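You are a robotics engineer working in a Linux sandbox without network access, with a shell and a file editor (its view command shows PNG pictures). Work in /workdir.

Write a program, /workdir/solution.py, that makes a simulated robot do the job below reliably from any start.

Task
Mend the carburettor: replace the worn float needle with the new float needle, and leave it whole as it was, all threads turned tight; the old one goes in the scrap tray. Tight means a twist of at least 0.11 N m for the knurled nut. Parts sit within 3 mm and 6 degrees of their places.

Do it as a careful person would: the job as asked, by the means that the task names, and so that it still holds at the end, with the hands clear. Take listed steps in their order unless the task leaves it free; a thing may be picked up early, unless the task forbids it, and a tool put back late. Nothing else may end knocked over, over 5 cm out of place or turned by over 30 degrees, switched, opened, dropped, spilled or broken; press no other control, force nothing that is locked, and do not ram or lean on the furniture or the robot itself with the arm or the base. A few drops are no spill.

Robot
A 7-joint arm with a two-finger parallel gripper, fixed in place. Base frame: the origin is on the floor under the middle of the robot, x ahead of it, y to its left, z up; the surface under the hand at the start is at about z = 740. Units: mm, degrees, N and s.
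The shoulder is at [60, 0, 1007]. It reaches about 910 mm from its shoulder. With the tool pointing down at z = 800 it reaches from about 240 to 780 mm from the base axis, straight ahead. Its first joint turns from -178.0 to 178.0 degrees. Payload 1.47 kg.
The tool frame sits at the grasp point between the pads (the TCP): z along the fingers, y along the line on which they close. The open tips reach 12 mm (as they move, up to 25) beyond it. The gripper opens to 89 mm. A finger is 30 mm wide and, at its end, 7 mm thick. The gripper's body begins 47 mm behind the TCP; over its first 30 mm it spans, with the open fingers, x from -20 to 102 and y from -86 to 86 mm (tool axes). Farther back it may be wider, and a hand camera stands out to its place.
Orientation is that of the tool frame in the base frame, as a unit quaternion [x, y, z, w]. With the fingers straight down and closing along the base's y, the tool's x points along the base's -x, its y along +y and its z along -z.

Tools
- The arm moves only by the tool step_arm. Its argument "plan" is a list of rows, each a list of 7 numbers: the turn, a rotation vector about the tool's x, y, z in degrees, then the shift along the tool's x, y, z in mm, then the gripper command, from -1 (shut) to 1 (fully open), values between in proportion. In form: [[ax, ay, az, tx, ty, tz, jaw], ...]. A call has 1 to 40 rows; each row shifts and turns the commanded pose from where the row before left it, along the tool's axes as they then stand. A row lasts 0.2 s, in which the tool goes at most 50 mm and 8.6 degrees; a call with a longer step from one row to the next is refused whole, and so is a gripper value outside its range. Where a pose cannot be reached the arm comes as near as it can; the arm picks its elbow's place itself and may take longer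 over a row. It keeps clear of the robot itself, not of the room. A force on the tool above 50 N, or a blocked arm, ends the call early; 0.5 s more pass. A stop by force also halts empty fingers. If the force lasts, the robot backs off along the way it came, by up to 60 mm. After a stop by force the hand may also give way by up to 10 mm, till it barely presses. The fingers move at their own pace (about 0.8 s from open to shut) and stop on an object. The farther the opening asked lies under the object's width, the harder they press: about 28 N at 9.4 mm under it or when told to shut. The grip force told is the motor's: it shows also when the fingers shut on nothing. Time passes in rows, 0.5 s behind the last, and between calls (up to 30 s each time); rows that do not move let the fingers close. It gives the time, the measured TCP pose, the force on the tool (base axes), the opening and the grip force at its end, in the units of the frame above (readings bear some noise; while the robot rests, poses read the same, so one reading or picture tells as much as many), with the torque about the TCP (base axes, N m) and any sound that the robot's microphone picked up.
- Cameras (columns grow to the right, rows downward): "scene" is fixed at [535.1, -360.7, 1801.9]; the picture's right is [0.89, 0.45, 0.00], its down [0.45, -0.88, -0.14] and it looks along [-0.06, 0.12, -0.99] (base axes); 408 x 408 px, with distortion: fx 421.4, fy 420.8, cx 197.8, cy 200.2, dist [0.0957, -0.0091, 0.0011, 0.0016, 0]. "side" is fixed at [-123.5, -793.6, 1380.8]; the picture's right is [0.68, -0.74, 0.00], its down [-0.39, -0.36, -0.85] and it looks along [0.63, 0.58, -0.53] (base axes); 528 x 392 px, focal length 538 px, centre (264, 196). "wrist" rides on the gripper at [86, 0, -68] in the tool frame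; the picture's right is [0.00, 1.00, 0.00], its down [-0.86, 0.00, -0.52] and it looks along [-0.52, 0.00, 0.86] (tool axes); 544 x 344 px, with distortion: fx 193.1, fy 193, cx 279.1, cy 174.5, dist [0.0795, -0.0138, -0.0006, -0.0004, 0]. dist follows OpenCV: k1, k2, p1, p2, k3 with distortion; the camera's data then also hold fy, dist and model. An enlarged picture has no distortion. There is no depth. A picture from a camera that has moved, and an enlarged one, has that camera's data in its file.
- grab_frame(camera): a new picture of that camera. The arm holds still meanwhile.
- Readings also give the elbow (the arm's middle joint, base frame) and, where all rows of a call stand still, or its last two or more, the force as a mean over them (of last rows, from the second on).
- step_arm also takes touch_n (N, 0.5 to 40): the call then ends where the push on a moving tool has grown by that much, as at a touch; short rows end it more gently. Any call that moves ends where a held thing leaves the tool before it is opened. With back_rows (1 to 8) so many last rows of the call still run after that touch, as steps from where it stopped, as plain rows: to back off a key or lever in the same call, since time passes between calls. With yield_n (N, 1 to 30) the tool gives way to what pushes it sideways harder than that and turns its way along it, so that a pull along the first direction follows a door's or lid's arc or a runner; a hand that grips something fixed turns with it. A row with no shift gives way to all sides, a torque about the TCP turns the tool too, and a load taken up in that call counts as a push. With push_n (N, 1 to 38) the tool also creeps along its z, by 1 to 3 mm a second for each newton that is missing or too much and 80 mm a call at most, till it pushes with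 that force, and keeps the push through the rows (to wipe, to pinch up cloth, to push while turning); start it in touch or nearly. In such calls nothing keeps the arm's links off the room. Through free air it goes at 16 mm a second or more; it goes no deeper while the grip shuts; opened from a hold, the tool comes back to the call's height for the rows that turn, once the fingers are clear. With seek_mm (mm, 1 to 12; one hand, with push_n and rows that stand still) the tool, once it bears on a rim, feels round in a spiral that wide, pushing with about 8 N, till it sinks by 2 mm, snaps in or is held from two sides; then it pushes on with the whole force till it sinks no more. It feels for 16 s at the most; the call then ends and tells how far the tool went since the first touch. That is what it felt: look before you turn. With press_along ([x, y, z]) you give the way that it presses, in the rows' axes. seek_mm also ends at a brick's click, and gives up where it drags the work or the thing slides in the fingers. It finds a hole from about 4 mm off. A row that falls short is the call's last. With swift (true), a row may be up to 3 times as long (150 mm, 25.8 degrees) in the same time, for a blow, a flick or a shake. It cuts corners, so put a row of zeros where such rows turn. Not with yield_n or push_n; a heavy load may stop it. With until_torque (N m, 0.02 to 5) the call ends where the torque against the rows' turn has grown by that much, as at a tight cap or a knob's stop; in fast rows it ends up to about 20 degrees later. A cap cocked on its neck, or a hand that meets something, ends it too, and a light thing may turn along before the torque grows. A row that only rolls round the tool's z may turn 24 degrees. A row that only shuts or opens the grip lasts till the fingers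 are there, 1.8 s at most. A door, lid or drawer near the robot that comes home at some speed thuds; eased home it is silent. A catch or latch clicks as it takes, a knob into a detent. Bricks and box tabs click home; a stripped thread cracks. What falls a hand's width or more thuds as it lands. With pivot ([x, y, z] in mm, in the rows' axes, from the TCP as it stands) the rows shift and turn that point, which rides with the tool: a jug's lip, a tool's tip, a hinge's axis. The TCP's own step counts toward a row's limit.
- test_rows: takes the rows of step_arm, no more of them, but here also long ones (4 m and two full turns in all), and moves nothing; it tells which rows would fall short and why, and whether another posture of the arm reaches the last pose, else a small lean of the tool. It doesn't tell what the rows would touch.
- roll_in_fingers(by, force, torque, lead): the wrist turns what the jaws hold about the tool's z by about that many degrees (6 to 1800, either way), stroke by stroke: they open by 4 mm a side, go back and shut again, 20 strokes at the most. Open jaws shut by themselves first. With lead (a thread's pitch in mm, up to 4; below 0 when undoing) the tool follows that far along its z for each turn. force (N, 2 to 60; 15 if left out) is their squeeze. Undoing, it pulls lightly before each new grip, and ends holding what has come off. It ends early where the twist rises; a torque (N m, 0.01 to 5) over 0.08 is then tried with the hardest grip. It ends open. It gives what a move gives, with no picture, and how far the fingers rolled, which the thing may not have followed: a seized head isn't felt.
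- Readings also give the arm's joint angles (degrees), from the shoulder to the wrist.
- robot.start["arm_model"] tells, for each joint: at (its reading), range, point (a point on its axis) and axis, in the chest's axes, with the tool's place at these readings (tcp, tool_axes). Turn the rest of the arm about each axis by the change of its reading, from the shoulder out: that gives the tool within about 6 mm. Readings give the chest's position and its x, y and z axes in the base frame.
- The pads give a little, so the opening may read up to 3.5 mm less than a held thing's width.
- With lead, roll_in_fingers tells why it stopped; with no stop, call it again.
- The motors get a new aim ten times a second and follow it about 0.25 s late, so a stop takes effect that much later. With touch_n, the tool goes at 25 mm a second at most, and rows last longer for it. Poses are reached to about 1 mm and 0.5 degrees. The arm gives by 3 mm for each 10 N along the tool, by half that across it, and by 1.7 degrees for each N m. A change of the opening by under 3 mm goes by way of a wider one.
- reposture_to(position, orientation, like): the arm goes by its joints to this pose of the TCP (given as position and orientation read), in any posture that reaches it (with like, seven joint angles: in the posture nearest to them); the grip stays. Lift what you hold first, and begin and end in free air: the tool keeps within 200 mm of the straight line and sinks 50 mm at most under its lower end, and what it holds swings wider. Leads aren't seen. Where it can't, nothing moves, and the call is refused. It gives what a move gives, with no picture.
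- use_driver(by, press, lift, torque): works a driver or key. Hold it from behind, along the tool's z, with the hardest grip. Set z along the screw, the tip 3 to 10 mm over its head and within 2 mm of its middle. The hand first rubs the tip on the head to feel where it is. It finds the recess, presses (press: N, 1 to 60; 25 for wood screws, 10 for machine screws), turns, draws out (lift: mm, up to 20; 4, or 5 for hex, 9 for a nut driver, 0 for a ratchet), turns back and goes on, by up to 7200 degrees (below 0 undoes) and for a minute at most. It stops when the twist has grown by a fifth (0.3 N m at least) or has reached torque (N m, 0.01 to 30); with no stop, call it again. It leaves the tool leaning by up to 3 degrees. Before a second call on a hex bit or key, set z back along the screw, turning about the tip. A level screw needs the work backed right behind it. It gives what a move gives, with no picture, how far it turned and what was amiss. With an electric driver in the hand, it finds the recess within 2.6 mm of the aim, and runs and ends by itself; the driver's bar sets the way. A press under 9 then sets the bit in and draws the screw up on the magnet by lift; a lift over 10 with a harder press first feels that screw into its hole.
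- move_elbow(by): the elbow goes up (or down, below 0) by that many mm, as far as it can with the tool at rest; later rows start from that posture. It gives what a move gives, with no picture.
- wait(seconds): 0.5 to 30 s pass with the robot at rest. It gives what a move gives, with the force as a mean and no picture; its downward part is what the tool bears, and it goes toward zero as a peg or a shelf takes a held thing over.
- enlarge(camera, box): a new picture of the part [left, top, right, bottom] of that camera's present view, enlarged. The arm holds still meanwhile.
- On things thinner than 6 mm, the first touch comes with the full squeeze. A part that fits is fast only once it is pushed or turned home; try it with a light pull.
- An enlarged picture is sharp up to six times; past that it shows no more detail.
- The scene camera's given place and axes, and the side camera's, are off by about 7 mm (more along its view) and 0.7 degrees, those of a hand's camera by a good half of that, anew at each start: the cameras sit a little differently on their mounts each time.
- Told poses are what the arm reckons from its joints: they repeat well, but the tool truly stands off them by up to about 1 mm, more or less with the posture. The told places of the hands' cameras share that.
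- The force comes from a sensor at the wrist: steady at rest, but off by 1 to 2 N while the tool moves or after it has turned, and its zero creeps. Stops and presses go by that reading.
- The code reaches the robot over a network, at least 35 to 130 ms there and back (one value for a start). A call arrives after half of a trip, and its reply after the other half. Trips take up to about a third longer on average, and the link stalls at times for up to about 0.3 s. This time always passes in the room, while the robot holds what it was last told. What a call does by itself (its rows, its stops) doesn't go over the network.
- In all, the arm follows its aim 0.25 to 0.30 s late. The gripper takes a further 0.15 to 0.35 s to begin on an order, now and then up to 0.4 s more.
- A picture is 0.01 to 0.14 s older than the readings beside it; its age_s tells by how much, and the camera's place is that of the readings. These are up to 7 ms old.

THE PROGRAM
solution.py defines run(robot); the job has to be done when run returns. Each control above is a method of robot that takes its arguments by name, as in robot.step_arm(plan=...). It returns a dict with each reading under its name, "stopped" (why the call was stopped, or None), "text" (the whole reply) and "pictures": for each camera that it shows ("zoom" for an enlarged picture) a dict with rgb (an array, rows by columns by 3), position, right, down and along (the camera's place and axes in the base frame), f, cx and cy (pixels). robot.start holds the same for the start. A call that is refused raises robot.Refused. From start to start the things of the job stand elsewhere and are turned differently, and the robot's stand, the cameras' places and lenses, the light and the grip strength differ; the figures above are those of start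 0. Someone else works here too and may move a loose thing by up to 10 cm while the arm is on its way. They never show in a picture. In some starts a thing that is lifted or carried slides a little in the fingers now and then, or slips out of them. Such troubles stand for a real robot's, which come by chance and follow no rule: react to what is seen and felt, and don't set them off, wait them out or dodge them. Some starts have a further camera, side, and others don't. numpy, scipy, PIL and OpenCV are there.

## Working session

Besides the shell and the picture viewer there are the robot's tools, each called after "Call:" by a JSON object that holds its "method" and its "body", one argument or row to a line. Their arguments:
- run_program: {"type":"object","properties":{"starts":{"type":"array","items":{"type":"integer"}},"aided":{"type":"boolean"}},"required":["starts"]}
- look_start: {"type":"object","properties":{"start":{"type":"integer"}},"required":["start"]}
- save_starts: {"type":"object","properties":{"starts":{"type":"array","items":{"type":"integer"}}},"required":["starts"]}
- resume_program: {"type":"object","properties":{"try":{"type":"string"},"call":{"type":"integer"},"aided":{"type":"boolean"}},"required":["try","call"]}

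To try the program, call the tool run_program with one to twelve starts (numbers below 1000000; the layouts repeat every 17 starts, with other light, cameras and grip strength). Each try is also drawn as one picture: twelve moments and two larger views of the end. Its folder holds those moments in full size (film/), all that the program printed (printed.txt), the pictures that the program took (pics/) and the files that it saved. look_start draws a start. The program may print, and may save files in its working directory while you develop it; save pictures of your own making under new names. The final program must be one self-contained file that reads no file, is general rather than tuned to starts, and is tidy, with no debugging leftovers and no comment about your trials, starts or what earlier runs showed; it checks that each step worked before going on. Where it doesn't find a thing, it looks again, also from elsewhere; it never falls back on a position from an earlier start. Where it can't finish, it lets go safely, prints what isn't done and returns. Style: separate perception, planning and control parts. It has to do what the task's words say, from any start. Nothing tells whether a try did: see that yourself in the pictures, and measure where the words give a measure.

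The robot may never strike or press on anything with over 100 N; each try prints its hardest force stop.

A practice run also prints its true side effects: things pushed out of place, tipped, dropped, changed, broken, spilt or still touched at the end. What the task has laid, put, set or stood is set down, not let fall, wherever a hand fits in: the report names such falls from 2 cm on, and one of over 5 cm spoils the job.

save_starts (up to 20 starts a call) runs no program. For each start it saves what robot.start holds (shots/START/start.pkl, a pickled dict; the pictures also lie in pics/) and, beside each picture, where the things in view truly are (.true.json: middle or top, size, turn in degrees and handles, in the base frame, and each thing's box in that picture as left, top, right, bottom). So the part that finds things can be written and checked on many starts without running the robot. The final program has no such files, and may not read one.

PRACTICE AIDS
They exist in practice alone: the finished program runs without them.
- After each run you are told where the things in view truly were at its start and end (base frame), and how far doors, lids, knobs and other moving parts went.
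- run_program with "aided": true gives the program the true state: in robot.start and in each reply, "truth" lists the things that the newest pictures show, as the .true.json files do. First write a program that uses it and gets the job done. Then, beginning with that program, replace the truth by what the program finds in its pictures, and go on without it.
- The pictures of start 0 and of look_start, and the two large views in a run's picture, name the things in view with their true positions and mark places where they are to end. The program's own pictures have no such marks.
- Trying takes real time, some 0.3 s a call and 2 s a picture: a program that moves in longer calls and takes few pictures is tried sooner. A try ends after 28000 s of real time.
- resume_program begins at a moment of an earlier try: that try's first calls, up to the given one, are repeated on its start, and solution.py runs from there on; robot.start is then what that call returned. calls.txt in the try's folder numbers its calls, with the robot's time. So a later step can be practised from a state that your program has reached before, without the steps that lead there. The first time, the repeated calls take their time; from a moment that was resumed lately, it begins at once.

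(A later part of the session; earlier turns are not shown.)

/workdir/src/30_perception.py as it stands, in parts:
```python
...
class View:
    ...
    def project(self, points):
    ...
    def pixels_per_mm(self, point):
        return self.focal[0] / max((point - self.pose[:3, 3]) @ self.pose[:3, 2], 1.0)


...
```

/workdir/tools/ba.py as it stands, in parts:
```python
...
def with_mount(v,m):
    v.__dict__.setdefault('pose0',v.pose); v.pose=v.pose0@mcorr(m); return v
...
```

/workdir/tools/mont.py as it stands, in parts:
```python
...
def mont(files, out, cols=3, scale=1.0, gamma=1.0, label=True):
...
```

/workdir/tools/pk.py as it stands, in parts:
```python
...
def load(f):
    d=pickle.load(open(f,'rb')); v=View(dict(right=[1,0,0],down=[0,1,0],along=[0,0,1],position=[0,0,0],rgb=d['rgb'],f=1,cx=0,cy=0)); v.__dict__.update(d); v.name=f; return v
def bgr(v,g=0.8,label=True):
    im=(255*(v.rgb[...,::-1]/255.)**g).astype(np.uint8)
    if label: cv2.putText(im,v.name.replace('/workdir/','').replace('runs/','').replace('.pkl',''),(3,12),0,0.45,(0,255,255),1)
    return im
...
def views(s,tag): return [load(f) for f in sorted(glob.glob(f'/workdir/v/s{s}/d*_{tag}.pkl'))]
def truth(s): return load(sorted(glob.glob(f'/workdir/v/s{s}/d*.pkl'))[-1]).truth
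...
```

```bash
cd /workdir && cat src/30_perception.py src/32_outline.py src/40_planning.py src/50_control.py
```

```text
# ======================================================================================================
# Perception
# ======================================================================================================

class View:
    """One picture, with the pose of the camera that took it."""

    def __init__(self, picture, pose=None):
        axes = np.column_stack([picture["right"], picture["down"], picture["along"]])
        self.pose = rigid(axes, picture["position"]) if pose is None else pose
        self.rgb = np.asarray(picture["rgb"])
        self.size = np.array(self.rgb.shape[1::-1])
        self.focal = np.array([picture["f"], picture.get("fy", picture["f"])])
        self.centre = np.array([picture["cx"], picture["cy"]]) - 0.5
        self.dist = np.array(picture.get("dist", np.zeros(5)), float)
        self.hand, self.opening = None, None

    def project(self, points):
        local = (np.asarray(points, float) - self.pose[:3, 3]) @ self.pose[:3, :3]
        depth = np.maximum(local[..., 2], 1e-3)
        x, y = np.clip(local[..., 0] / depth, -2, 2), np.clip(local[..., 1] / depth, -1.5, 1.5)
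        k1, k2, p1, p2, _ = self.dist
        r2 = x * x + y * y
        radial = 1 + k1 * r2 + k2 * r2 * r2
        return self.centre + self.focal * np.stack([x * radial + 2 * p1 * x * y + p2 * (r2 + 2 * x * x),
                                                    y * radial + 2 * p2 * x * y + p1 * (r2 + 2 * y * y)], -1)

    def shows(self, pixels, border=0):
        return ((pixels >= border) & (pixels <= self.size - 1 - border)).all(-1)

    def lookup(self, image, pixels):
        """The image's values at these pixels."""
        at = np.clip(np.rint(pixels).astype(int), 0, self.size - 1)
        return image[at[..., 1], at[..., 0]]

    def mask(self, outlines, grow=0):
        """The pixels inside the convex hulls of these sets of pixels."""
        image = np.zeros(self.size[::-1], np.uint8)
        for pixels in outlines:
            cv2.fillConvexPoly(image, cv2.convexHull(np.rint(8 * pixels).astype(np.int32)), 1, shift=3)
        return cv2.dilate(image, np.ones((2 * grow + 1,) * 2, np.uint8)) > 0

    @cached_property
    def logs(self):
        """Logarithms of the colours: light and shade add the same to all three."""
        return np.log(cv2.GaussianBlur(self.rgb.astype(np.float32), (0, 0), 0.7) + 6)

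    @cached_property
    def hidden(self):
        """The pixels that the hand's own fingers cover."""
        if self.hand is None:
            return self.mask([])
        outlines = [self.project(carry(self.hand, solid.corners)) for solid in finger_shape(self.opening)]
        return self.mask(outlines, 3)

    def pixels_per_mm(self, point):
        return self.focal[0] / max((point - self.pose[:3, 3]) @ self.pose[:3, 2], 1.0)


class Eyes:
    """Takes pictures, and knows how the hand camera truly sits on the hand."""

    def __init__(self, robot, arm):
        self.robot, self.arm = robot, arm
        self.first = robot.start["pictures"]
        self.mount = inverse(arm.pose) @ View(self.first["wrist"]).pose

    def view_of(self, camera, picture):
        if camera != "wrist":
            return View(picture)
        view = View(picture, self.arm.pose @ self.mount)
        view.hand, view.opening = self.arm.pose, self.arm.opening
        return view

    def picture(self, camera="wrist"):
        return self.view_of(camera, self.robot.grab_frame(camera=camera)["pictures"][camera])

    def close_up(self, point, radius, camera="wrist"):
        """An enlarged picture of what lies within `radius` of the point."""
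        whole = self.view_of(camera, self.first[camera])
        corners = whole.project(point + radius * np.vstack([whole.pose[:3, :2].T, -whole.pose[:3, :2].T]))
        half = whole.size * np.clip(((corners.max(0) - corners.min(0)) / whole.size).max(), 1 / 6, 1) / 2
        centre = np.clip(whole.project(point), half, whole.size - half)
        window = [int(round(edge)) for edge in (*(centre - half), *(centre + half))]
        return self.view_of(camera, self.robot.enlarge(camera=camera, box=window)["pictures"]["zoom"])


# ---- Fitting the outline of a known shape ------------------------------------------------------------

Fit = namedtuple("Fit", "pose support")
Rim = namedtuple("Rim", "view points pixels normals cues")


def rim_of(view, solids, pose, spacing=5.0):
    """Visible points on the outlines of the solids, with their pixels and outward normals."""
    placed = [carry(pose, solid.corners) for solid in solids]
    drawn = [view.project(corners) for corners in placed]
    masks = [view.mask([pixels]) if solid.opaque else None for solid, pixels in zip(solids, drawn)]
    found = []
    for index, (solid, corners, pixels) in enumerate(zip(solids, placed, drawn)):
        if solid.cue is None:
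            continue
        order = cv2.convexHull(pixels.astype(np.float32), returnPoints=False)[:, 0]
        ring, flat = corners[np.r_[order, order[0]]], pixels[np.r_[order, order[0]]]
        edges = np.diff(flat, axis=0)
        lengths = np.linalg.norm(edges, axis=1) + 1e-9
        ends = np.cumsum(lengths)
        marks = np.linspace(0, ends[-1], int(np.clip(ends[-1] / spacing, 16, 160)), endpoint=False) + 1e-3
        edge = np.searchsorted(ends, marks)
        share = (1 - (ends[edge] - marks) / lengths[edge])[:, None]
        points = ring[edge] * (1 - share) + ring[edge + 1] * share
        at = view.project(points)
        normals = edges[edge, ::-1] * (1, -1) / lengths[edge, None]
        normals *= np.sign(((at - at.mean(0)) * normals).sum())
        seen = view.shows(at, 2) & ~view.lookup(view.hidden, at)
        for other, mask in enumerate(masks):
            if mask is not None and other != index:
                seen &= ~view.lookup(mask, at + 1.5 * normals)
        found.append((points[seen], at[seen], normals[seen], np.tile(solid.cue, (seen.sum(), 1))))
    return Rim(view, *map(np.vstack, zip(*found)))


def edge_strength(rim, reach, width):
    """For each rim point and each pixel along its normal: how well an edge of its kind shows (0 to 1)."""
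    pad = int(3 * width) + 1
    offsets = np.arange(-reach - pad, reach + pad + 1)
    at = (rim.pixels[:, None] + offsets[:, None] * rim.normals[:, None]).astype(np.float32)
    colours = cv2.remap(rim.view.logs, at[..., 0], at[..., 1], cv2.INTER_LINEAR, borderMode=cv2.BORDER_REPLICATE)
    taps = np.arange(-pad, pad + 1)
    kernel = -taps * np.exp(-0.5 * (taps / width) ** 2)
    steps = cv2.filter2D(colours, -1, (2 * kernel / np.abs(kernel).sum())[None])[:, pad:-pad]
    signed = np.einsum("nmc,nc->nm", steps, rim.cues)
    unsigned = np.linalg.norm(steps + 3 * (steps - steps.mean(2, keepdims=True)), axis=2) * 3
    strength = np.maximum(np.where(rim.cues.any(1)[:, None], signed, unsigned), 0)
    return strength / (1 + strength)


def fit_outline(sights, pose, spread, axes=np.eye(3)):
    """Moves a shape till its outline lies on edges of the pictures.

    sights are pairs of a view and solids; spread is how far the pose may be off along and about the axes.
    """
    spread = np.array(spread, float)
    random = np.random.default_rng(0)
    total = np.zeros(6)

    def nudge(amounts):
        step = amounts * spread
        spin = Rotation.from_rotvec(axes @ step[3:], degrees=True).as_matrix()
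        return rigid(spin, place_of(pose) + axes @ step[:3] - spin @ place_of(pose))

    for scale in (1.0, 0.5, 0.2, 0.0, 0.0, 0.0):
        rims = [rim for rim in (rim_of(view, solids, pose) for view, solids in sights) if len(rim.points)]
        if not rims:
            return Fit(pose, 0.0)
        slopes = np.vstack([np.column_stack([
            ((rim.view.project(carry(nudge(0.01 * unit), rim.points)) - rim.pixels) * rim.normals).sum(1) / 0.01
            for unit in np.eye(6)]) for rim in rims])
        reach = int(np.clip(scale * np.linalg.norm(slopes, axis=1).max(), 4, 90))
        strength = np.vstack([edge_strength(rim, reach, max(1.0, reach / 14)) for rim in rims])
        rows = np.arange(len(slopes))
        if scale:
            step = np.zeros(6)
            for size in scale * np.array([1.0, 0.4, 0.15]):
                tries = step + np.vstack([np.zeros(6), random.uniform(-size, size, (1200, 6))]) * (spread > 0)
                columns = np.clip(np.rint(tries @ slopes.T).astype(int) + reach, 0, 2 * reach)
                scores = strength[rows, columns].mean(1) - 0.01 * ((total + tries) ** 2).sum(1)
                step = tries[scores.argmax()]
        else:
            peak = 1 + (strength * np.exp(-0.5 * (np.arange(-reach, reach + 1) / 4) ** 2))[:, 1:-1].argmax(1)
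            left, middle, right = (strength[rows, peak + k] for k in (-1, 0, 1))
            gaps = peak - reach + np.clip((right - left) / np.maximum(4 * middle - 2 * left - 2 * right, 1e-6), -1, 1)
            weighted = slopes.T * (middle ** 2 / (1 + gaps ** 2))
            step = np.linalg.solve(weighted @ slopes + 2 * np.eye(6), weighted @ gaps - 2 * total)
        pose = nudge(step) @ pose
        total += step
    return Fit(pose, float(strength[:, reach - 1:reach + 2].max(1).mean()))


# ======================================================================================================
# Planning
# ======================================================================================================

class Kinematics:
    """The arm's postures with the elbow up."""
    JOINT_MARGIN = 10.0

    def __init__(self, start):
        model = start["arm_model"]
        chest = rigid(np.array(start["chest axes"]).T, start["chest position"])
        self.readings = np.array(model["at"])
        self.limits = np.array(model["range"])
        self.points = carry(chest, model["point"])
        self.axes = np.array(model["axis"]) @ chest[:3, :3].T
        self.axes /= np.linalg.norm(self.axes, axis=1, keepdims=True)
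        self.tool = rigid(Rotation.from_quat(start["orientation"]).as_matrix(), start["position"])

    def forward(self, joints):
        """The tool's pose, and a point on each joint's axis and its direction."""
        turns = Rotation.from_rotvec(self.axes * (joints - self.readings)[:, None], degrees=True).as_matrix()
        rotation, offset, points, axes = np.eye(3), np.zeros(3), [], []
        for point, axis, step in zip(self.points, self.axes, turns):
            points.append(rotation @ point + offset)
            axes.append(rotation @ axis)
            rotation = rotation @ step
            offset = points[-1] - rotation @ point
        return rigid(rotation, offset) @ self.tool, np.array(points), np.array(axes)

    def posture(self, pose):
        """Joint angles that reach the pose well inside their ranges, or None."""
        azimuth = bearing(carry(pose, (0, 0, -200)) - SHOULDER)
        joints = np.array([azimuth, 10, 0, 90, 0, 80, wrap(azimuth - hand_angles(pose)[0])])
        free = [0, 1, 3, 4, 5, 6]
        for _ in range(30):
            tool, points, axes = self.forward(joints)
            twist = Rotation.from_matrix(pose[:3, :3] @ tool[:3, :3].T).as_rotvec()
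            error = np.r_[pose[:3, 3] - tool[:3, 3], 200 * twist]
            if np.linalg.norm(error) < 1:
                joints[6] = wrap(joints[6])
                room = np.minimum(joints - self.limits[:, 0], self.limits[:, 1] - joints)
                usable = room.min() > self.JOINT_MARGIN and joints[3] > 25 and joints[5] > 15
                return joints if usable else None
            jacobian = np.c_[np.cross(axes, tool[:3, 3] - points), 200 * axes][free].T
            step = np.linalg.solve(jacobian.T @ jacobian + 100 * np.eye(6), jacobian.T @ error)
            joints[free] += np.degrees(step) * min(1.0, 0.4 / np.abs(step).max())
        return None


@lru_cache(maxsize=None)
def hand_cloud(opening):
    """Points on the hand (tool frame), and the room that each is to keep round itself."""
    half, tip = opening / 2, tip_reach(opening)
    pieces = []
    for side in (-1, 1):
        pieces += [(box((-15, 15), (side * half, side * (half + 7)), (tip - 12, tip)), 3, 0.0),
                   (box((-15, 15), (side * half, side * (half + 13)), (tip - 45, tip - 11)), 6, 0.5),
                   (box((-15, 15), (side * half, side * (half + 41)), (-80, tip - 45)), 10, 2.0)]
    pieces += [(box((-25, 30), (-52, 52), (-140, -55)), 12, 4.0),
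               (box((-57, -25), (-17, 17), (-125, -80)), 12, 4.0),
               (box((77, 105), (-17, 17), (-105, -63)), 12, 4.0),
               (box((30, 90), (-10, 10), (-160, -95)), 15, 4.0),
               (box((-40, 40), (-40, 40), (-290, -140)), 20, 12.0)]
    clouds = [skin(corners, spacing) for corners, spacing, _ in pieces]
    return np.vstack(clouds), np.concatenate([np.full(len(c), p[2]) for c, p in zip(clouds, pieces)])


class Obstacle:
    """A convex solid, grown by a margin for what is unsure about its place."""

    def __init__(self, corners, margin):
        self.faces = np.unique(ConvexHull(corners).equations.round(4), axis=0)
        self.margin = margin

    def distances(self, points):
        heights = points @ self.faces[:, :3].T + self.faces[:, 3]
        return heights.max(1) - self.margin


class Room:
    """What stands on and round the bench, and ways for the hand between these things."""

    def __init__(self, kinematics):
        self.kinematics = kinematics
        self.obstacles = {}

    def put(self, name, pose, bulk, margin=1.0):
        self.obstacles[name] = [Obstacle(carry(pose, corners), margin) for corners in bulk]

    def remove(self, name):
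        self.obstacles.pop(name, None)

    def distances(self, points, ignore=()):
        nearest = np.full(len(points), 500.0)
        for name, solids in self.obstacles.items():
            if name not in ignore:
                for solid in solids:
                    nearest = np.minimum(nearest, solid.distances(points))
        return nearest

    def clearance(self, pose, opening, ignore=(), load=None):
        """The least room left round the hand and its load (points in the tool frame)."""
        cloud, margins = hand_cloud(round(opening))
        points = carry(pose, cloud)
        least = min((self.distances(points, ignore) - margins).min(),
                    (points[:, 2] - BENCH - margins)[margins > 1].min())
        if load is not None:
            least = min(least, self.distances(carry(pose, load), ignore).min())
        return float(least)

    def allows(self, pose, opening, ignore=(), room=0.0, load=None):
        return (self.clearance(pose, opening, ignore, load) >= room
                and self.kinematics.posture(pose) is not None)

    def sweep(self, start, goal, roll_start, stride=30.0, swing=7.0):
        """Poses from start to goal; the hand turns the way that keeps the wrist off its ends."""
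        (yaw0, tilt0), (yaw1, tilt1) = hand_angles(start), hand_angles(goal)
        joints = self.kinematics.posture(goal)
        change = wrap(yaw1 - yaw0)
        if joints is not None:
            expected = wrap(bearing(place_of(goal) - SHOULDER) - bearing(place_of(start) - SHOULDER))
            change += 360 * round((expected + roll_start - joints[6] - change) / 360)
        count = int(np.ceil(max(distance(start, goal) / stride, np.hypot(change, tilt1 - tilt0) / swing, 1)))
        return [hand_pose(place_of(start) + s * (place_of(goal) - place_of(start)),
                          yaw0 + s * change, tilt0 + s * (tilt1 - tilt0))
                for s in np.linspace(0, 1, count + 1)[1:]]

    def route(self, start, roll, goal, opening, ignore=(), load=None):
        """The lowest clear way up, across and down: three lists of poses."""
        def at_height(pose, z):
            return shift(z=z - pose[2, 3]) @ pose

        def clear(poses, room):
            return all(self.clearance(pose, opening, ignore, load) >= room for pose in poses)

        least = min(4.0, self.clearance(start, opening, ignore, load) - 0.5,
                    self.clearance(goal, opening, ignore, load) - 0.5)
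        lowest = max(start[2, 3], goal[2, 3])
        for z in np.arange(lowest, max(lowest + 1, BENCH + 340), 12.0):
            top_start, top_goal = at_height(start, z), at_height(goal, z)
            across = self.sweep(top_start, top_goal, roll, 12.0, 5.0)
            lifts = [at_height(end, h) for end in (start, goal) for h in np.arange(end[2, 3], z, 10.0)]
            if clear(across, least) and clear(lifts, min(least, 0.0)) and self.reaches(across[::-3], roll):
                return [top_start], self.sweep(top_start, top_goal, roll), [goal]
        return None

    def reaches(self, poses, roll):
        return all(self.kinematics.posture(pose) is not None for pose in poses)


# ======================================================================================================
# Control
# ======================================================================================================

class Arm:
    """Moves the tool through poses of the base frame and keeps the last readings."""

    def __init__(self, robot):
        self.robot = robot
        self.jaw = 1.0
        self.read(robot.start)
        self.aim = self.pose

    def read(self, reply):
        self.reply = reply
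        self.pose = rigid(Rotation.from_quat(reply["orientation"]).as_matrix(), reply["position"])
        self.opening = reply["opening"]
        self.joints = np.array(reply["joint angles"])
        self.force = np.array(reply["wrist_force"])
        self.torque = np.array(reply["wrist_torque"])

    def follow(self, poses, stride=40.0, swing=8.0, **stops):
        """Goes through the poses; tells why it stopped on the way, or None."""
        rows, last = [], self.aim
        for pose in poses:
            step = inverse(last) @ pose
            twist = Rotation.from_matrix(step[:3, :3]).as_rotvec(degrees=True)
            count = int(np.ceil(max(distance(last, pose) / stride, np.linalg.norm(twist) / swing, 1)))
            for done in range(count):
                along = Rotation.from_rotvec(-twist * done / count, degrees=True).apply(step[:3, 3] / count)
                rows.append([*map(float, twist / count), *map(float, along), self.jaw])
            last = pose
        for first in range(0, len(rows), 40):
            self.read(self.robot.step_arm(plan=rows[first:first + 40], **stops))
            if self.reply["stopped"]:
                self.aim = self.pose
                return self.reply["stopped"]
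        self.settle_aim(last)
        return None

    def settle_aim(self, goal):
        """Keeps the reckoned aim from drifting away from the readings."""
        error = inverse(goal) @ self.pose
        share = 1.0 if distance(goal, self.pose) > 2 or angle_between(goal, self.pose) > 1.5 else 0.3
        twist = Rotation.from_matrix(error[:3, :3]).as_rotvec()
        self.aim = goal @ rigid(Rotation.from_rotvec(share * twist).as_matrix(), share * error[:3, 3])

    def set_opening(self, opening):
        self.jaw = float(np.clip(2 * opening / FULL_OPENING - 1, -1, 1))
        self.read(self.robot.step_arm(plan=[[0, 0, 0, 0, 0, 0, self.jaw]]))

    def reposture(self, pose, joints):
        self.read(self.robot.reposture_to(position=pose[:3, 3].tolist(), like=joints.tolist(),
                                          orientation=Rotation.from_matrix(pose[:3, :3]).as_quat().tolist()))
        self.aim = self.pose
```

```bash
cd /workdir && cat tools/exp.sh tools/hook.py tools/pk.py tools/t4.py tools/t6.py; cat solution.py | tail -80
```

```text
#!/bin/bash
# solution.py = src + hook + experiment on stdin
cd /workdir; cat src/*.py tools/hook.py - > solution.py; python3 -m py_compile solution.py


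# ---------------- dev hook
import pickle as _pk, time as _time
np.set_printoptions(precision=2,suppress=True,linewidth=200)
TRUTH={}; TAG=['v']; _N=[0]
class _Spy:
    def __init__(s,r): s._r=r; s.start=r.start; s.Refused=r.Refused; s.n=0; s._t(r.start)
    def _t(s,r):
        for t in r.get('truth',[]): TRUTH[t['name']]=dict(t,at=s.n)
    def __getattr__(s,name):
        f=getattr(s._r,name)
        def call(**kw):
            r=f(**kw); s.n+=1; s._t(r); s.last=r
            if r.get('stopped') and 'touch' not in str(r['stopped']): print('   [%d] %s STOPPED: %s'%(s.n,name,r['stopped']))
            return r
        return call
def _save(v,cam):
    d=dict(v.__dict__); d['truth']={k:t for k,t in TRUTH.items()}; d['cam']=cam; d['call']=SPY[0].n
    d={k:x for k,x in d.items() if not k.startswith('_') and k!='cache'}
    name='d%03d_%s'%(_N[0],TAG[0]); _N[0]+=1
    _pk.dump(d,open(name+'.pkl','wb')); v.name=name
    return v
SPY=[None]
_p,_c=Eyes.picture,Eyes.close_up
Eyes.picture=lambda s,camera='wrist':_save(_p(s,camera),camera)
Eyes.close_up=lambda s,point,radius,camera='wrist':_save(_c(s,point,radius,camera),camera)
def spy(robot):
    SPY[0]=_Spy(robot); return SPY[0]
def true_pose(name):
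    t=TRUTH[name]; return upright((*t['centre'][:2],t['foot_top_z'][0]),t['yaw'])
import glob,pickle,sys,cv2,numpy as np
sys.path.insert(0,'/workdir/tools')
from mont import mont
exec(''.join(open(f).read() for f in sorted(glob.glob('/workdir/src/*.py'))))
np.set_printoptions(precision=2,suppress=True,linewidth=200)
def load(f):
    d=pickle.load(open(f,'rb')); v=View(dict(right=[1,0,0],down=[0,1,0],along=[0,0,1],position=[0,0,0],rgb=d['rgb'],f=1,cx=0,cy=0)); v.__dict__.update(d); v.name=f; return v
def bgr(v,g=0.8,label=True):
    im=(255*(v.rgb[...,::-1]/255.)**g).astype(np.uint8)
    if label: cv2.putText(im,v.name.replace('/workdir/','').replace('runs/','').replace('.pkl',''),(3,12),0,0.45,(0,255,255),1)
    return im
def tpose(t): return upright((*t['centre'][:2],t['foot_top_z'][0]),t['yaw'])
def draw(v,solids,pose,im=None,col=(0,0,255),k=1):
    if im is None: im=cv2.resize(bgr(v),None,fx=k,fy=k,interpolation=cv2.INTER_CUBIC)
    r=rim_of(v,solids,pose,4)
    for p in r.pixels: cv2.circle(im,tuple(np.rint(((p+.5)*k-.5)*8).astype(int)),int(2*k+2),col,-1,cv2.LINE_AA,3)
    return im
def views(s,tag): return [load(f) for f in sorted(glob.glob(f'/workdir/v/s{s}/d*_{tag}.pkl'))]
def truth(s): return load(sorted(glob.glob(f'/workdir/v/s{s}/d*.pkl'))[-1]).truth
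def carb_of(s):
    c=truth(s)['float chamber']; return upright((*c['centre'][:2],740),c['yaw'])
if __name__=='__main__':
    mont([bgr(load(f)) for f in sys.argv[4:]],sys.argv[1],int(sys.argv[2]),float(sys.argv[3]))
from ba import *
M=pickle.load(open('/workdir/v/mounts.pkl','rb'))
ims=[]
for s in range(17):
    vs=views(s,'fing')
    for v in vs: v.hidden=v.mask([])
    cam=vs[0].pose
    sights=[(v,[x._replace(corners=carry(inverse(cam)@vs[0].hand,x.corners)) for x in finger_shape(v.opening,DARK)]) for v in vs]
    f=fit_outline(sights,cam,(12,12,16,0,0,0),cam[:3,:3])
    f=fit_outline(sights,f.pose,(1,1,1,.1,.1,.1),cam[:3,:3])
    corr=inverse(inverse(cam)@f.pose)   # true cam = told cam @ corr
    B=mcorr(M[s][:6]); out=[]
    for P in ((0,0,20),(0,0,80),(0,0,300)):
        q=carry(inverse(cam@B)@vs[0].hand,P); out.append(carry(inverse(vs[0].hand)@cam@corr,q)-P)
    print(s,'%.2f'%f.support,*out)
    if s in(0,13): ims+=[draw(v,so,f.pose) for v,so in sights]
mont(ims,'v/a.png',3)
from ba import *
M=pickle.load(open('/workdir/v/mounts.pkl','rb'))
def ortho(v,O,ex,ey,xr,yr,k,grid=10):
    X,Y=np.meshgrid(np.arange(*xr,1/k),np.arange(*yr,1/k)[::-1]); uv=v.project(O+X[...,None]*ex+Y[...,None]*ey).astype(np.float32)
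    im=cv2.remap(bgr(v,label=False),uv[...,0],uv[...,1],cv2.INTER_CUBIC); ov=im.copy()
    for x in range(-200,200,grid): cv2.line(ov,(int((x-xr[0])*k),0),(int((x-xr[0])*k),9999),(0,0,255) if x else (255,0,0),1); cv2.putText(im,str(x),(int((x-xr[0])*k),10),0,.3,(0,255,255))
    for y in range(-200,200,grid): cv2.line(ov,(0,int((yr[1]-y)*k)),(9999,int((yr[1]-y)*k)),(0,0,255) if y else (255,0,0),1); cv2.putText(im,str(y),(0,int((yr[1]-y)*k)),0,.3,(0,255,255))
    return cv2.addWeighted(im,.8,ov,.2,0)
def old(f,m=M[0][:6]):
    d=pickle.load(open(f,'rb')); v=View(d); v.name=f
    if abs(d['position'][2]-d['tp'][2]-68)<60 and np.linalg.norm(d['position']-d['tp'])<120:
        v.hand=rigid(d['tR'],d['tp']); v.opening=d['op']; s0=views(0,'over')[0]; v.pose=v.hand@inverse(s0.hand)@s0.pose; with_mount(v,m)
    return v
if __name__=='__main__':
    ims=[]
    for s in (4,):
        C=carb_of(s)@upright((*M[s][6:8],0),M[s][8])
        for v in views(s,'carb'): ims.append(ortho(with_mount(v,M[s][:6]),carry(C,(0,0,6)),C[:3,0],C[:3,1],(-85,75),(-60,60),3.6))
    C=carb_of(0)
    for f,y in (('runs/008_start0/d08_z.pkl',-29),('runs/003_start0/d06_z.pkl',-29),('runs/008_start0/d06_z.pkl',0)):
        v=old(f); ims.append(cv2.resize(bgr(v),None,fx=1.1,fy=1.1))
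    mont(ims,'v/a.png',3)
            if r.get('stopped') and 'touch' not in str(r['stopped']): print('   [%d] %s STOPPED: %s'%(s.n,name,r['stopped']))
            return r
        return call
def _save(v,cam):
    d=dict(v.__dict__); d['truth']={k:t for k,t in TRUTH.items()}; d['cam']=cam; d['call']=SPY[0].n
    d={k:x for k,x in d.items() if not k.startswith('_') and k!='cache'}
    name='d%03d_%s'%(_N[0],TAG[0]); _N[0]+=1
    _pk.dump(d,open(name+'.pkl','wb')); v.name=name
    return v
SPY=[None]
_p,_c=Eyes.picture,Eyes.close_up
Eyes.picture=lambda s,camera='wrist':_save(_p(s,camera),camera)
Eyes.close_up=lambda s,point,radius,camera='wrist':_save(_c(s,point,radius,camera),camera)
def spy(robot):
    SPY[0]=_Spy(robot); return SPY[0]
def true_pose(name):
    t=TRUTH[name]; return upright((*t['centre'][:2],t['foot_top_z'][0]),t['yaw'])
def run(robot):
    robot=spy(robot); arm=Arm(robot); eyes=Eyes(robot,arm); K=Kinematics(robot.start); room=Room(K)
    TAG[0]='scene0'; eyes.picture('scene')
    if 'float chamber' not in TRUTH: print('no carb'); return
    c=TRUTH['float chamber']; carb=upright((*c['centre'][:2],BENCH),c['yaw']); cy=c['yaw']
    def go(T,ignore=()):
        r=room.route(arm.aim,arm.joints[6],T,arm.opening,ignore)
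        if r is None: print('no route',place_of(T),hand_angles(T)); return False
        for leg in r:
            if len(leg)>1 or distance(leg[0],arm.aim)>0.5: arm.follow(leg)
        pass
        return True
    # overview: camera straight above a point
    az=bearing(place_of(carb)-SHOULDER)
    H=hand_pose((0,0,0),cy+90,31); eye=carry(carb,(0,-20,430)); H=shift(*(eye-place_of(H@eyes.mount)))@H
    pass
    if K.posture(H) is None:
        H=hand_pose((0,0,0),cy+90,38); eye=carry(carb,(0,-60,430)); H=shift(*(eye-place_of(H@eyes.mount)))@H
        pass
    if K.posture(H) is None:
        H=hand_pose((0,0,0),cy+90,15); eye=carry(carb,(0,60,430)); H=shift(*(eye-place_of(H@eyes.mount)))@H
        pass
    up=shift(z=max(0,1110-arm.pose[2,3]))@arm.pose
    arm.follow([up])
    arm.reposture(H,K.posture(H))
    TAG[0]='over'; eyes.picture()
    for x in (-220,0,220):
        for y in (-110,110):
            TAG[0]='tile'; eyes.close_up(carry(carb,(x,y,0)),125)
    TAG[0]='scene1'; eyes.picture('scene')
    if 'carburettor leaflet' not in TRUTH:
        arm.follow([shift(*(carb[:3,0]*150))@H]); TAG[0]='over2'; eyes.picture(); arm.follow([H])
    if 'carburettor leaflet' not in TRUTH:
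        TRUTH['carburettor leaflet']=dict(centre=carry(carb,(315,115,133)),yaw=cy,foot_top_z=[740,1005],guess=True); print('guess')
    if 'side' in eyes.first: TAG[0]='side'; eyes.picture('side')
    for n,t in TRUTH.items():
        if n in('new float needle','carburettor leaflet','scrap tray'): print(n,carry(inverse(carb),t.get('centre',t.get('top'))),wrap(t['yaw']-cy),t.get('tilt'))
    room.put('carb',carb,CARB_BULK); room.put('chamber',carb@shift(z=72),CHAMBER_BULK); room.put('nut',carb@shift(z=107),NUT_BULK)
    room.put('wall',carb,[box((-900,900),(215,400),(0,900))],0)
    for n,b,m in (('carburettor leaflet',LEAFLET_BULK,8),('scrap tray',TRAY_BULK,2),('needle block',BLOCK_BULK,1)):
        if n in TRUTH: room.put(n,true_pose(n),b,m)
        else: print('MISSING',n); return
    def looks(P,heights,yaws,radius,tag,n=9):
        for h in heights:
            k=0
            for y in yaws:
                T=hand_pose(P+[0,0,h],cy+y)
                if k<n and room.allows(T,arm.opening,room=4) and go(T):
                    TAG[0]=tag; eyes.close_up(P,radius); k+=1
    looks(carry(carb,(0,0,121)),[90],[180,120,60,0,-60],70,'carb',3)
    arm.set_opening(50)
    looks(carry(carb,(0,0,121)),[35],[-150,150,90,30,-30],45,'nut')
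    looks(place_of(true_pose('needle block'))+[0,0,20],[90],[180,0,90],50,'block',1)
    if 'new float needle' in TRUTH:
        P=np.array(TRUTH['new float needle']['centre'])
        looks(P,[150],[180,0,90,-135,-45],20,'needle',2)
        looks(P,[70],[180,0,90,-135,-45],18,'needle',2)
    else: print('MISSING needle')
    for y in (-150,-100,-50):
        T=hand_pose(carry(carb,(-170,y,130)),cy+180)
        if room.allows(T,89,room=4) and go(T): break
    for w in (70,40,7):
        arm.set_opening(w); TAG[0]='fing'; eyes.close_up(carry(arm.pose,(5,0,12)),max(22,w*.36+12))
```

View /workdir/start0/pics/000_scene.png

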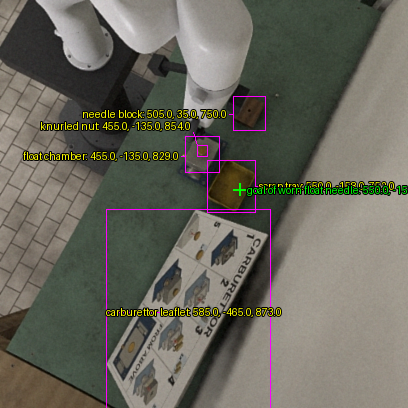

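```bash
cd /workdir && cat tools/t7.py tools/t8.py tools/ba.py tools/mont.py; ls v/s1 | head -50; python3 tools/pk.py v/a.png 3 1 v/s1/d*_over.pkl v/s7/d*_over.pkl v/s13/d*_over.pkl v/s1/d*_scene0.pkl v/s7/d*_scene0.pkl v/s13/d*_scene0.pkl
```

```text
from t6 import *
C=carb_of(0)@upright((*M[0][6:8],0),M[0][8])
def fl(g):
    S=[]
    for s in (-1,1):
        S+=[Solid(pebble((g['x0'],g['x1']),(g['y0'],g['y1']),(g['z0'],g['z1']),g['r'])*(1,s,1),WARM),
            Solid(box((g['a0'],g['a1']),(g['ay0'],g['ay1']),(g['az0'],g['az1']))*(1,s,1),WARM),
            Solid(box((g['a1']-2,g['a1']),(g['ay0'],g['ay1']),(g['pz'],g['az1']))*(1,s,1),WARM)]
    S+=[Solid(box((g['p0'],g['p1']),(-9,9),(g['tz']-1,g['tz'])),WARM), Solid(lathed((g['pr'],-g['pl']),(g['pr'],g['pl']),at=(g['px'],g['pz']),count=12)[:,[0,2,1]],LIGHT)]
    return S
post=[Solid(lathed((5.5,0),(5.5,24),(4.5,31)),None),Solid(lathed((3,0),(3,41.5)),None)]
def body(g,seat):
    S=[Solid(rounded((-g['gx'],g['gx']),(-g['gy'],g['gy']),(g['gz'],),g['gr']),DARK,False)]
    if seat: S+=[Solid(lathed((g['sr'],g['s0']),(g['sr'],g['s1']),at=(g['sx'],0)),WARM),Solid(lathed((3.6,7),(3.6,20),at=(16,0)),None)]
    return S+post+[Solid(rounded((-32.5,32.5),(-26.5,26.5),(0,5),5),None)]
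inplace=[old(f) for f in ['runs/005_start0/d%02d_z.pkl'%i for i in (9,10,11,12)]+['runs/008_start0/d00_z.pkl','runs/008_start0/d02_z.pkl','runs/011_start0/d02_z.pkl']]
opened=[old(f) for f in ['runs/008_start0/d%02d_z.pkl'%i for i in (13,16,17)]+['runs/010_start0/d07_z.pkl']]
bench=[old('runs/008_start0/d%02d_z.pkl'%i) for i in (9,10)]
g0=dict(x0=-24,x1=7,y0=8,y1=22.5,z0=0,z1=22,r=4,a0=6,a1=25,ay0=8.5,ay1=10.5,az0=20,az1=23,p0=11,p1=20,tz=22,px=25,pz=7,pr=1.25,pl=17,gx=35,gy=29,gz=0,gr=7,sr=5.7,s0=0,s1=8,sx=16)
def s1(g,x):
    P=C@shift(z=72)@shift(*x[:3]); F=fl(g)
    return [(v,F+post,P) for v in inplace]+[(v,body(g,0)+[s._replace(cue=None) for s in F],P) for v in inplace]+[(v,body(g,1),P) for v in opened]
def s2(g,x): return [(v,fl(g),upright((341+x[0],35+x[1],740+x[2]),-90+x[3])) for v in bench]
groups=[dict(x=np.zeros(3),sig=np.array([.1,.1,.1]),sights=s1),dict(x=np.zeros(4),sig=np.array([2,2,.3,2]),sights=s2)]
g=solve(groups,g0,{k:2 for k in g0},reaches=(12,10,8,8,6,5,4,3,3),verbose=False); print({k:round(float(x),1) for k,x in g.items()},[G['x'] for G in groups])
a=s1(g,groups[0]['x']); n=len(inplace)
ims=[draw(*a[i+n],im=draw(*a[i]),col=(255,0,0)) for i in range(6)]+[draw(*x) for x in a[2*n:]+s2(g,groups[1]['x'])]
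mont(ims,'v/a.png',3)
from t6 import *
C=carb_of(0)@upright((*M[0][6:8],0),M[0][8])
post=[Solid(lathed((5.5,0),(5.5,24),(4.5,31)),None),Solid(lathed((3,0),(3,41.5)),None)]
opened=[old(f) for f in ['runs/008_start0/d%02d_z.pkl'%i for i in (13,16,17)]+['runs/010_start0/d07_z.pkl','runs/010_start0/d00_z.pkl']]
withf=[old(f) for f in ['runs/005_start0/d%02d_z.pkl'%i for i in (9,10,11,12)]+['runs/008_start0/d00_z.pkl']]
def s1(g,x):
    P=C@shift(z=72); nd=Solid(lathed((3.5,8),(3.5,17),(2,20),at=(16,0)),None)
    seat=Solid(lathed((g['sr'],g['s0']),(g['sr'],g['s1']),at=(g['sx'],0)),WARM)
    lip=Solid(rounded((-g['lx'],g['lx']),(-g['ly'],g['ly']),(g['lz'],),g['lr']),LIGHT,False)
    hexa=Solid(lathed((g['hr'],g['h0']),(g['hr'],g['h1']),count=6),WARM); stud=Solid(lathed((g['tr'],g['h1']),(g['tr'],g['t1']-1),(g['tr']-.8,g['t1'])),LIGHT)
    out=[(v,[seat,lip]+post+([nd] if i!=3 else []),P) for i,v in enumerate(opened)]
    out+=[(opened[3],[Solid(lathed((g['br'],g['s1']),at=(g['sx'],0)),DARK,False)],P)]
    return out+[(v,[hexa,stud],P) for v in withf+opened[2:3]]
g0=dict(sr=5.7,s0=0,s1=8,sx=16,br=4,lx=31.5,ly=25.5,lz=5,lr=4,hr=5,h0=25,h1=29,tr=2.8,t1=41)
groups=[dict(x=np.zeros(1),sig=np.array([.1]),sights=s1)]
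g=solve(groups,g0,{k:2 for k in g0},reaches=(12,10,8,8,6,5,4,3,3),verbose=False); print({k:round(float(x),1) for k,x in g.items()})
ims=[draw(*x) for x in s1(g,0)][1:8]
def nshape(g): return [Solid(lathed((g['r0'],0),(g['r1'],g['z1'])),RED),Solid(lathed((g['r1'],g['z1']),(3.5,g['z2']),(3.5,g['z3']),(g['r4'],g['z4'])),RED),Solid(lathed((g['r4'],g['z4']),(g['r4'],g['L'])),RED)]
groups=[]
for s in (1,2,4,10,14):
    t=truth(s)['new float needle']; vs=[with_mount(v,M[s][:6]) for v in views(s,'needle')]
    if s==1: del vs[2]
    if s==14: del vs[3]
    def sights(g,x,t=t,vs=vs): return [(v,nshape(g),upright(np.r_[t['centre'][:2],743.5]+x[:3],t['yaw']+x[3])@turn('x',g['sg'])@shift(z=-10)) for v in vs]
    groups.append(dict(x=np.zeros(4),sig=np.array([1,1,1,2]),sights=sights))
g0=dict(r0=1,r1=2.8,z1=3.2,z2=4.2,z3=16.7,z4=17.7,r4=2,L=20,sg=90)
for G in groups:
    best=max((np.mean([fit_outline([(v,sh)],P,(1,1,0,0,0,2)).support for v,sh,P in G['sights'](dict(g0,sg=sg),G['x'])]),sg) for sg in(90,-90)); print(best)
    G['sights']=(lambda f,sg:lambda g,x:f(dict(g,sg=sg),x))(G['sights'],best[1])
del g0['sg']
g=solve(groups,g0,{},reaches=(8,6,5,4,3,3),verbose=False); print({k:round(float(x),1) for k,x in g.items()},[G['x'] for G in groups])
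ims+=[draw(*groups[1]['sights'](g,groups[1]['x'])[3])]
groups=[]
for s in range(0,17,2):
    C=carb_of(s)@upright((*M[s][6:8],0),M[s][8]); vs=[with_mount(v,M[s][:6]) for v in views(s,'carb')+views(s,'needle')]; b=with_mount(views(s,'block')[0],M[s][:6]); B=tpose(truth(s)['needle block'])
    ts=[with_mount(v,M[s][:6]) for v in views(s,'tile')]; Tr=tpose(truth(s)['scrap tray'])
    def sights(g,x,C=C,vs=vs,b=b,B=B,ts=ts,Tr=Tr):
        S=[Solid(box((g['x0'],g['x1']),(-g['y'],g['y']),(0,g['h'])),BLUE),Solid(box((g['f0'],g['f1']),(-g['fy'],g['fy']),(5,g['fh'])),BLUE),Solid(rounded((-36,36),(-30,30),(66,105),7),None),Solid(box((-50,50),(-18,18),(35,70)),None)]
        W=[Solid(box((-g['bx'],g['bx']),(-g['by'],g['by']),(0,20)),RED,False),Solid(lathed((g['hole'],20)),DARK,False)]
        Y=[Solid(rounded((-g['tx'],g['tx']),(-g['ty'],g['ty']),(25,),g['tr']),WARM)]
        return [(v,S,C) for v in vs]+[(b,W,B@upright((*x[:2],0),x[2]))]+[(v,Y,Tr@upright((*x[3:5],0),x[5])) for v in ts]
    groups.append(dict(x=np.zeros(6),sig=np.ones(6),sights=sights))
g0=dict(x0=-75,x1=54,y=40,h=6,f0=-56,f1=-50,fy=33,fh=70,bx=35,by=28,hole=4,tx=55,ty=42.5,tr=10)
g=solve(groups,g0,{k:3 for k in g0},reaches=(16,12,8,6,5,4,3),verbose=False); print({k:round(float(x),1) for k,x in g.items()})
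a=groups[2]['sights'](g,groups[2]['x']); ims+=[draw(*a[i]) for i in (1,2,7,12)]
mont(ims,'v/a.png',3)
from pk import *
import copy
def mcorr(m): return rigid(Rotation.from_rotvec(m[3:],degrees=True).as_matrix(),m[:3])
def with_mount(v,m):
    v.__dict__.setdefault('pose0',v.pose); v.pose=v.pose0@mcorr(m); return v
def targets(v,solids,pose,reach):
    out=[]
    for i,s in enumerate(solids):
        if s.cue is None: continue
        ss=[x if j==i else x._replace(cue=None) for j,x in enumerate(solids)]
        r=rim_of(v,ss,pose,7)
        if not len(r.points): continue
        st=edge_strength(r,reach,1.0)*np.exp(-.5*(np.arange(-reach,reach+1)/reach)**2); pk=1+st[:,1:-1].argmax(1); rows=np.arange(len(pk))
        l,m,rr=(st[rows,pk+k] for k in(-1,0,1)); g=pk-reach+np.clip((rr-l)/np.maximum(4*m-2*l-2*rr,1e-6),-1,1)
        ok=m>0.25
        out.append((i,(r.pixels+g[:,None]*r.normals)[ok],m[ok]))
    return out
def resid(v,solids,pose,tg):
    out=[np.zeros(0)]
    for i,P,w in tg:
        px=v.project(carry(pose,solids[i].corners)); o=cv2.convexHull(px.astype(np.float32),returnPoints=False)[:,0]; a=px[o]; e=np.roll(a,-1,0)-a
        L=np.linalg.norm(e,axis=1); k=L>1e-3; n=(e[:,::-1]*(1,-1))[k]/L[k,None]; a=a[k]; n*=np.sign(((a-a.mean(0))*n).sum())
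        out.append((P@n.T-(a*n).sum(1)).max(1)*w if len(P) else np.zeros(0))
    return np.concatenate(out)
def solve(groups,g0,gsig,reaches=(8,5,4,3,3),verbose=True):
    """groups: dicts with x (local params), sig, sights(g,x)->[(view,solids,pose)]"""
    names=list(g0); g=np.array([g0[k] for k in names],float); gp=g.copy(); gs=np.array([gsig.get(k,1.0) for k in names])
    D=lambda g:dict(zip(names,g))
    for reach in reaches:
        H=np.diag(1/gs**2); b=-(g-gp)/gs**2; back=[]; allr=[]
        for G in groups:
            x=G['x']; tg=[targets(v,s,p,reach) for v,s,p in G['sights'](D(g),x)]
            f=lambda g,x:np.concatenate([resid(v,s,p,t) for (v,s,p),t in zip(G['sights'](D(g),x),tg)])
            r=f(g,x); w=0.1/(1+(r/(0.15*reach))**2); allr.append(r)
            Jx=np.column_stack([(f(g,x+.02*e)-r)/.02 for e in np.eye(len(x))]); Jg=np.column_stack([(f(g+.02*e,x)-r)/.02 for e in np.eye(len(g))]) if len(g) else np.zeros((len(r),0))
            A=(Jx.T*w)@Jx+np.diag(1/G['sig']**2); B=(Jx.T*w)@Jg; bx=-(Jx.T*w)@r-(x-G.get('x0',0))/G['sig']**2
            Ai=np.linalg.inv(A); H+=(Jg.T*w)@Jg-B.T@Ai@B; b+=-(Jg.T*w)@r-B.T@Ai@bx; back.append((Ai,B,bx))
        dg=np.linalg.solve(H,b) if len(g) else np.zeros(0); g=g+dg
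        for G,(Ai,B,bx) in zip(groups,back): G['x']=G['x']+Ai@(bx-B@dg)
        if verbose: print(reach,'med %.2f'%np.median(np.abs(np.concatenate(allr))),{k:round(float(x),2) for k,x in D(g).items()},flush=True)
    for G in groups: G['sights'](D(g),G['x'])
    return D(g)
import sys, cv2, numpy as np
def mont(files, out, cols=3, scale=1.0, gamma=1.0, label=True):
    ims=[]
    for f in files:
        im=cv2.imread(f) if isinstance(f,str) else f
        im=cv2.resize(im,None,fx=scale,fy=scale,interpolation=cv2.INTER_CUBIC if scale>1 else cv2.INTER_AREA)
        if gamma!=1: im=(255*(im/255.)**gamma).astype(np.uint8)
        if label and isinstance(f,str): cv2.putText(im,'/'.join(f.split('/')[-3:]).replace('pics/',''),(3,12),0,0.4,(0,255,255),1)
        ims.append(im)
    h=max(i.shape[0] for i in ims); w=max(i.shape[1] for i in ims)
    rows=(len(ims)+cols-1)//cols
    M=np.zeros((rows*h,cols*w,3),np.uint8)
    for k,i in enumerate(ims):
        M[k//cols*h:k//cols*h+i.shape[0],k%cols*w:k%cols*w+i.shape[1]]=i
    cv2.imwrite(out,M)
if __name__=='__main__':
    mont(sys.argv[5:],sys.argv[1],int(sys.argv[2]),float(sys.argv[3]),float(sys.argv[4]))
calls.txt
d000_scene0.pkl
d001_over.pkl
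d002_tile.pkl
d003_tile.pkl
d004_tile.pkl
d005_tile.pkl
d006_tile.pkl
d007_tile.pkl
d008_scene1.pkl
d009_over2.pkl
d010_side.pkl
d011_carb.pkl
d012_carb.pkl
d013_carb.pkl
d014_nut.pkl
d015_nut.pkl
d016_nut.pkl
d017_nut.pkl
d018_nut.pkl
d019_block.pkl
d020_needle.pkl
d021_needle.pkl
d022_needle.pkl
d023_needle.pkl
d024_fing.pkl
d025_fing.pkl
d026_fing.pkl
film
film.png
pics
printed.txt
solution.py
```

View /workdir/v/a.png

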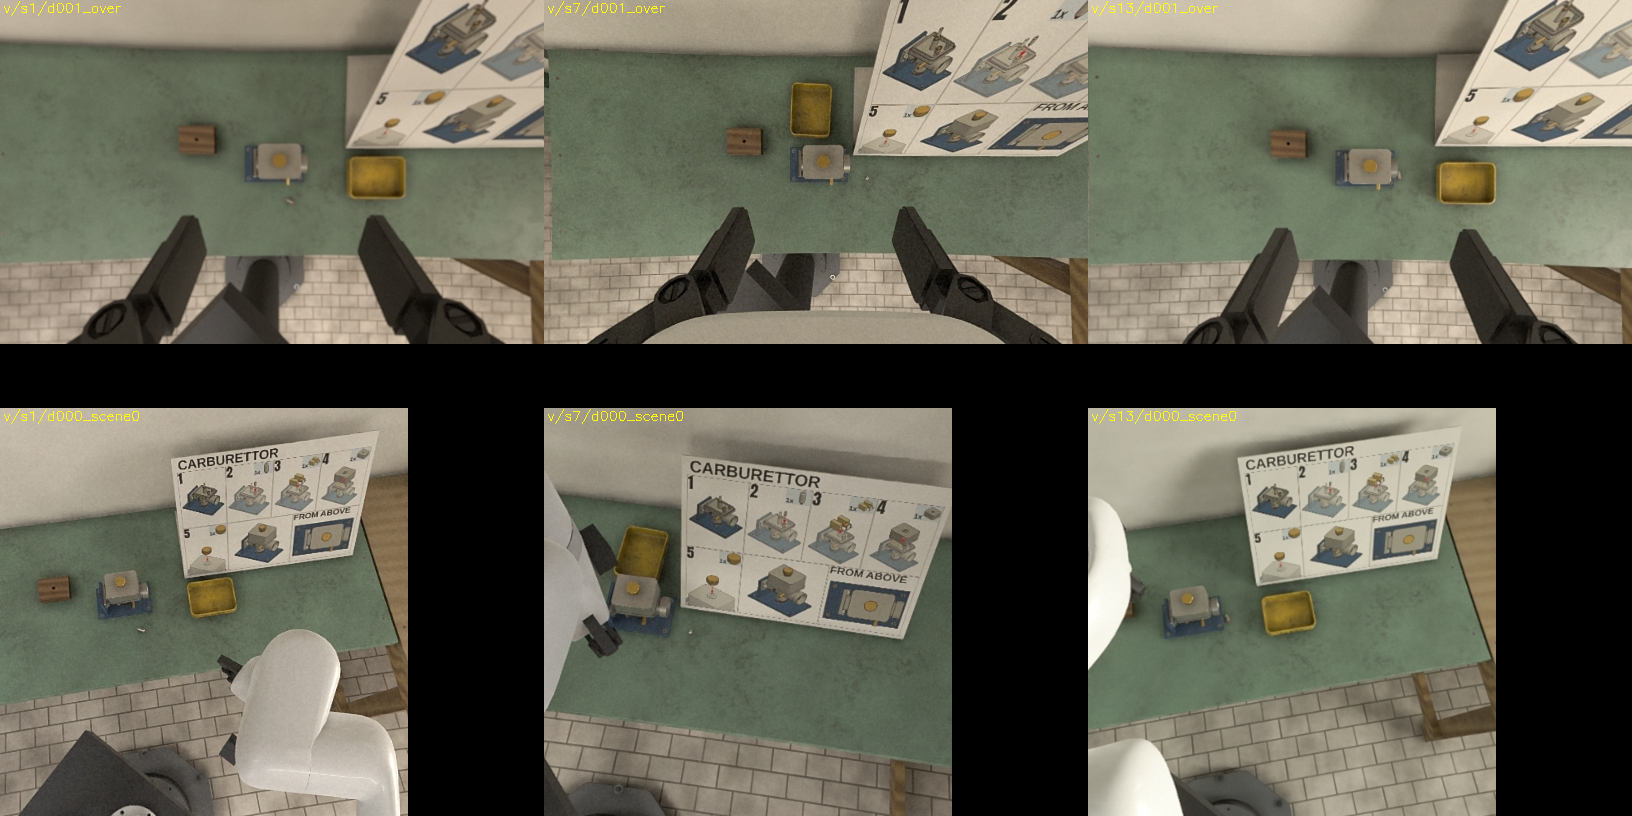

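```bash
cd /workdir && cat > tools/t9.py <<'EOF'
from ba import *
M=pickle.load(open('/workdir/v/mounts.pkl','rb'))
ims=[]
for s in range(17):
    t=truth(s)['new float needle']; P=np.array(t['centre'])
    ts=[with_mount(v,M[s][:6]) for v in views(s,'tile')]
    v=max(ts,key=lambda v:-np.abs(v.project(P)-v.size/2).max())
    ns=[with_mount(v,M[s][:6]) for v in views(s,'needle')]
    for v in [v]+[ns[0],ns[-1]]:
        k=v.pixels_per_mm(P); c=v.project(P); h=int(20*k)
        im=cv2.getRectSubPix(bgr(v,label=False),(2*h,2*h),tuple(c)); im=cv2.resize(im,(176,176),interpolation=cv2.INTER_CUBIC)
        cv2.putText(im,'%d %.1f'%(s,k),(3,12),0,0.45,(0,255,255),1); ims.append(im)
mont(ims,'v/a.png',9)
EOF
cd /workdir/tools && cd .. && PYTHONPATH=tools python3 tools/t9.py
```

```text
Traceback (most recent call last):
  File "/workdir/tools/t9.py", line 1, in <module>
    from ba import *
  File "/workdir/tools/ba.py", line 1, in <module>
    from pk import *
  File "/workdir/tools/pk.py", line 1, in <module>
    import glob,pickle,sys,cv2,numpy as np
ModuleNotFoundError: No module named 'cv2'
```

View /workdir/v/a.png

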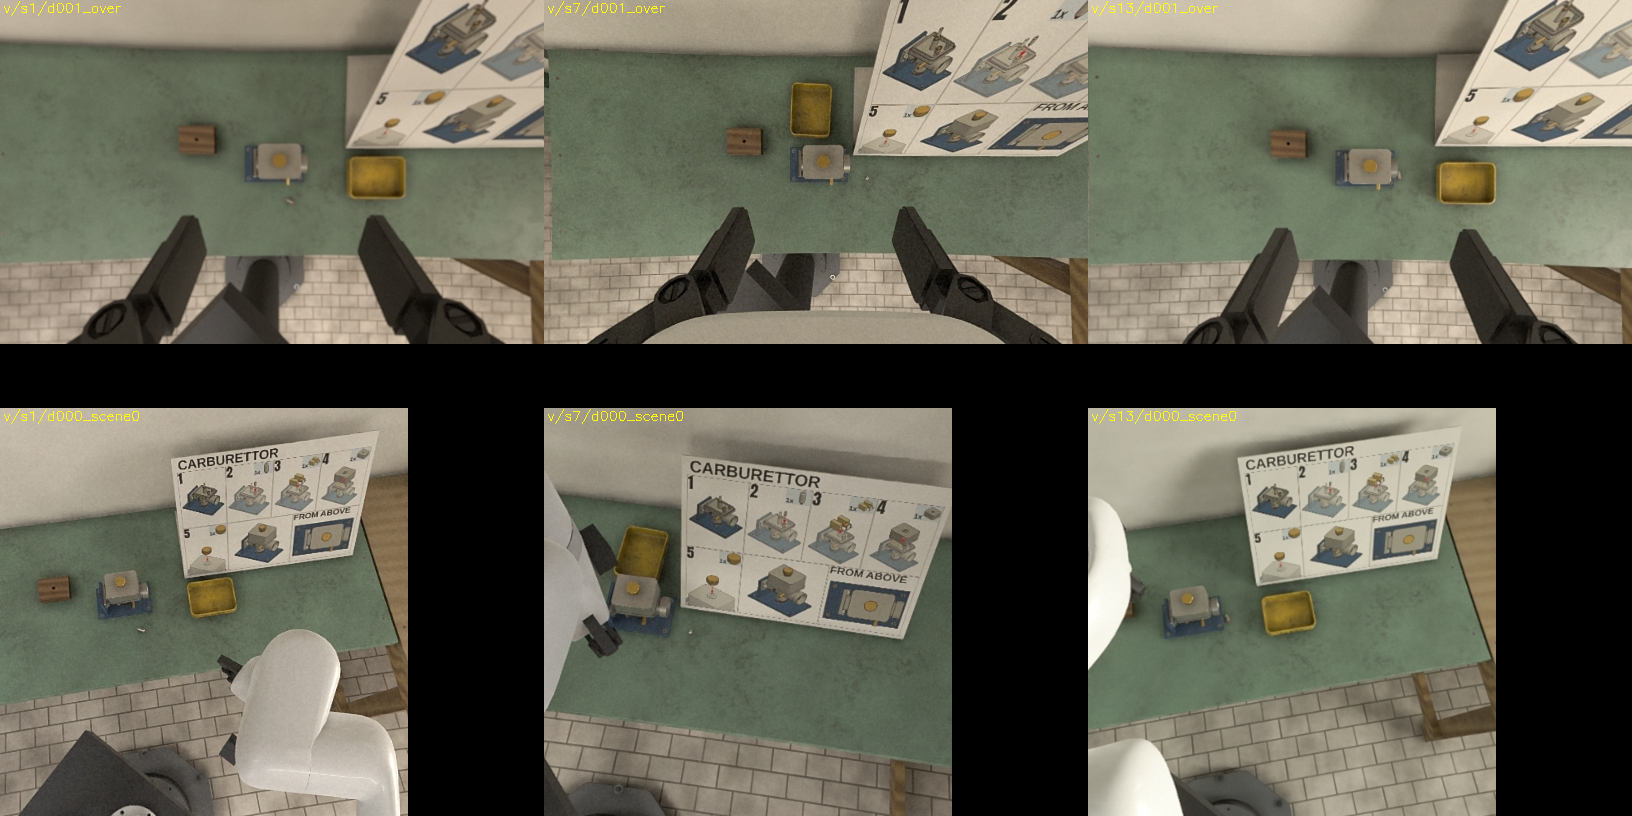

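```bash
cd /workdir && python3 tools/t9.py
```

```text
(no output)
```

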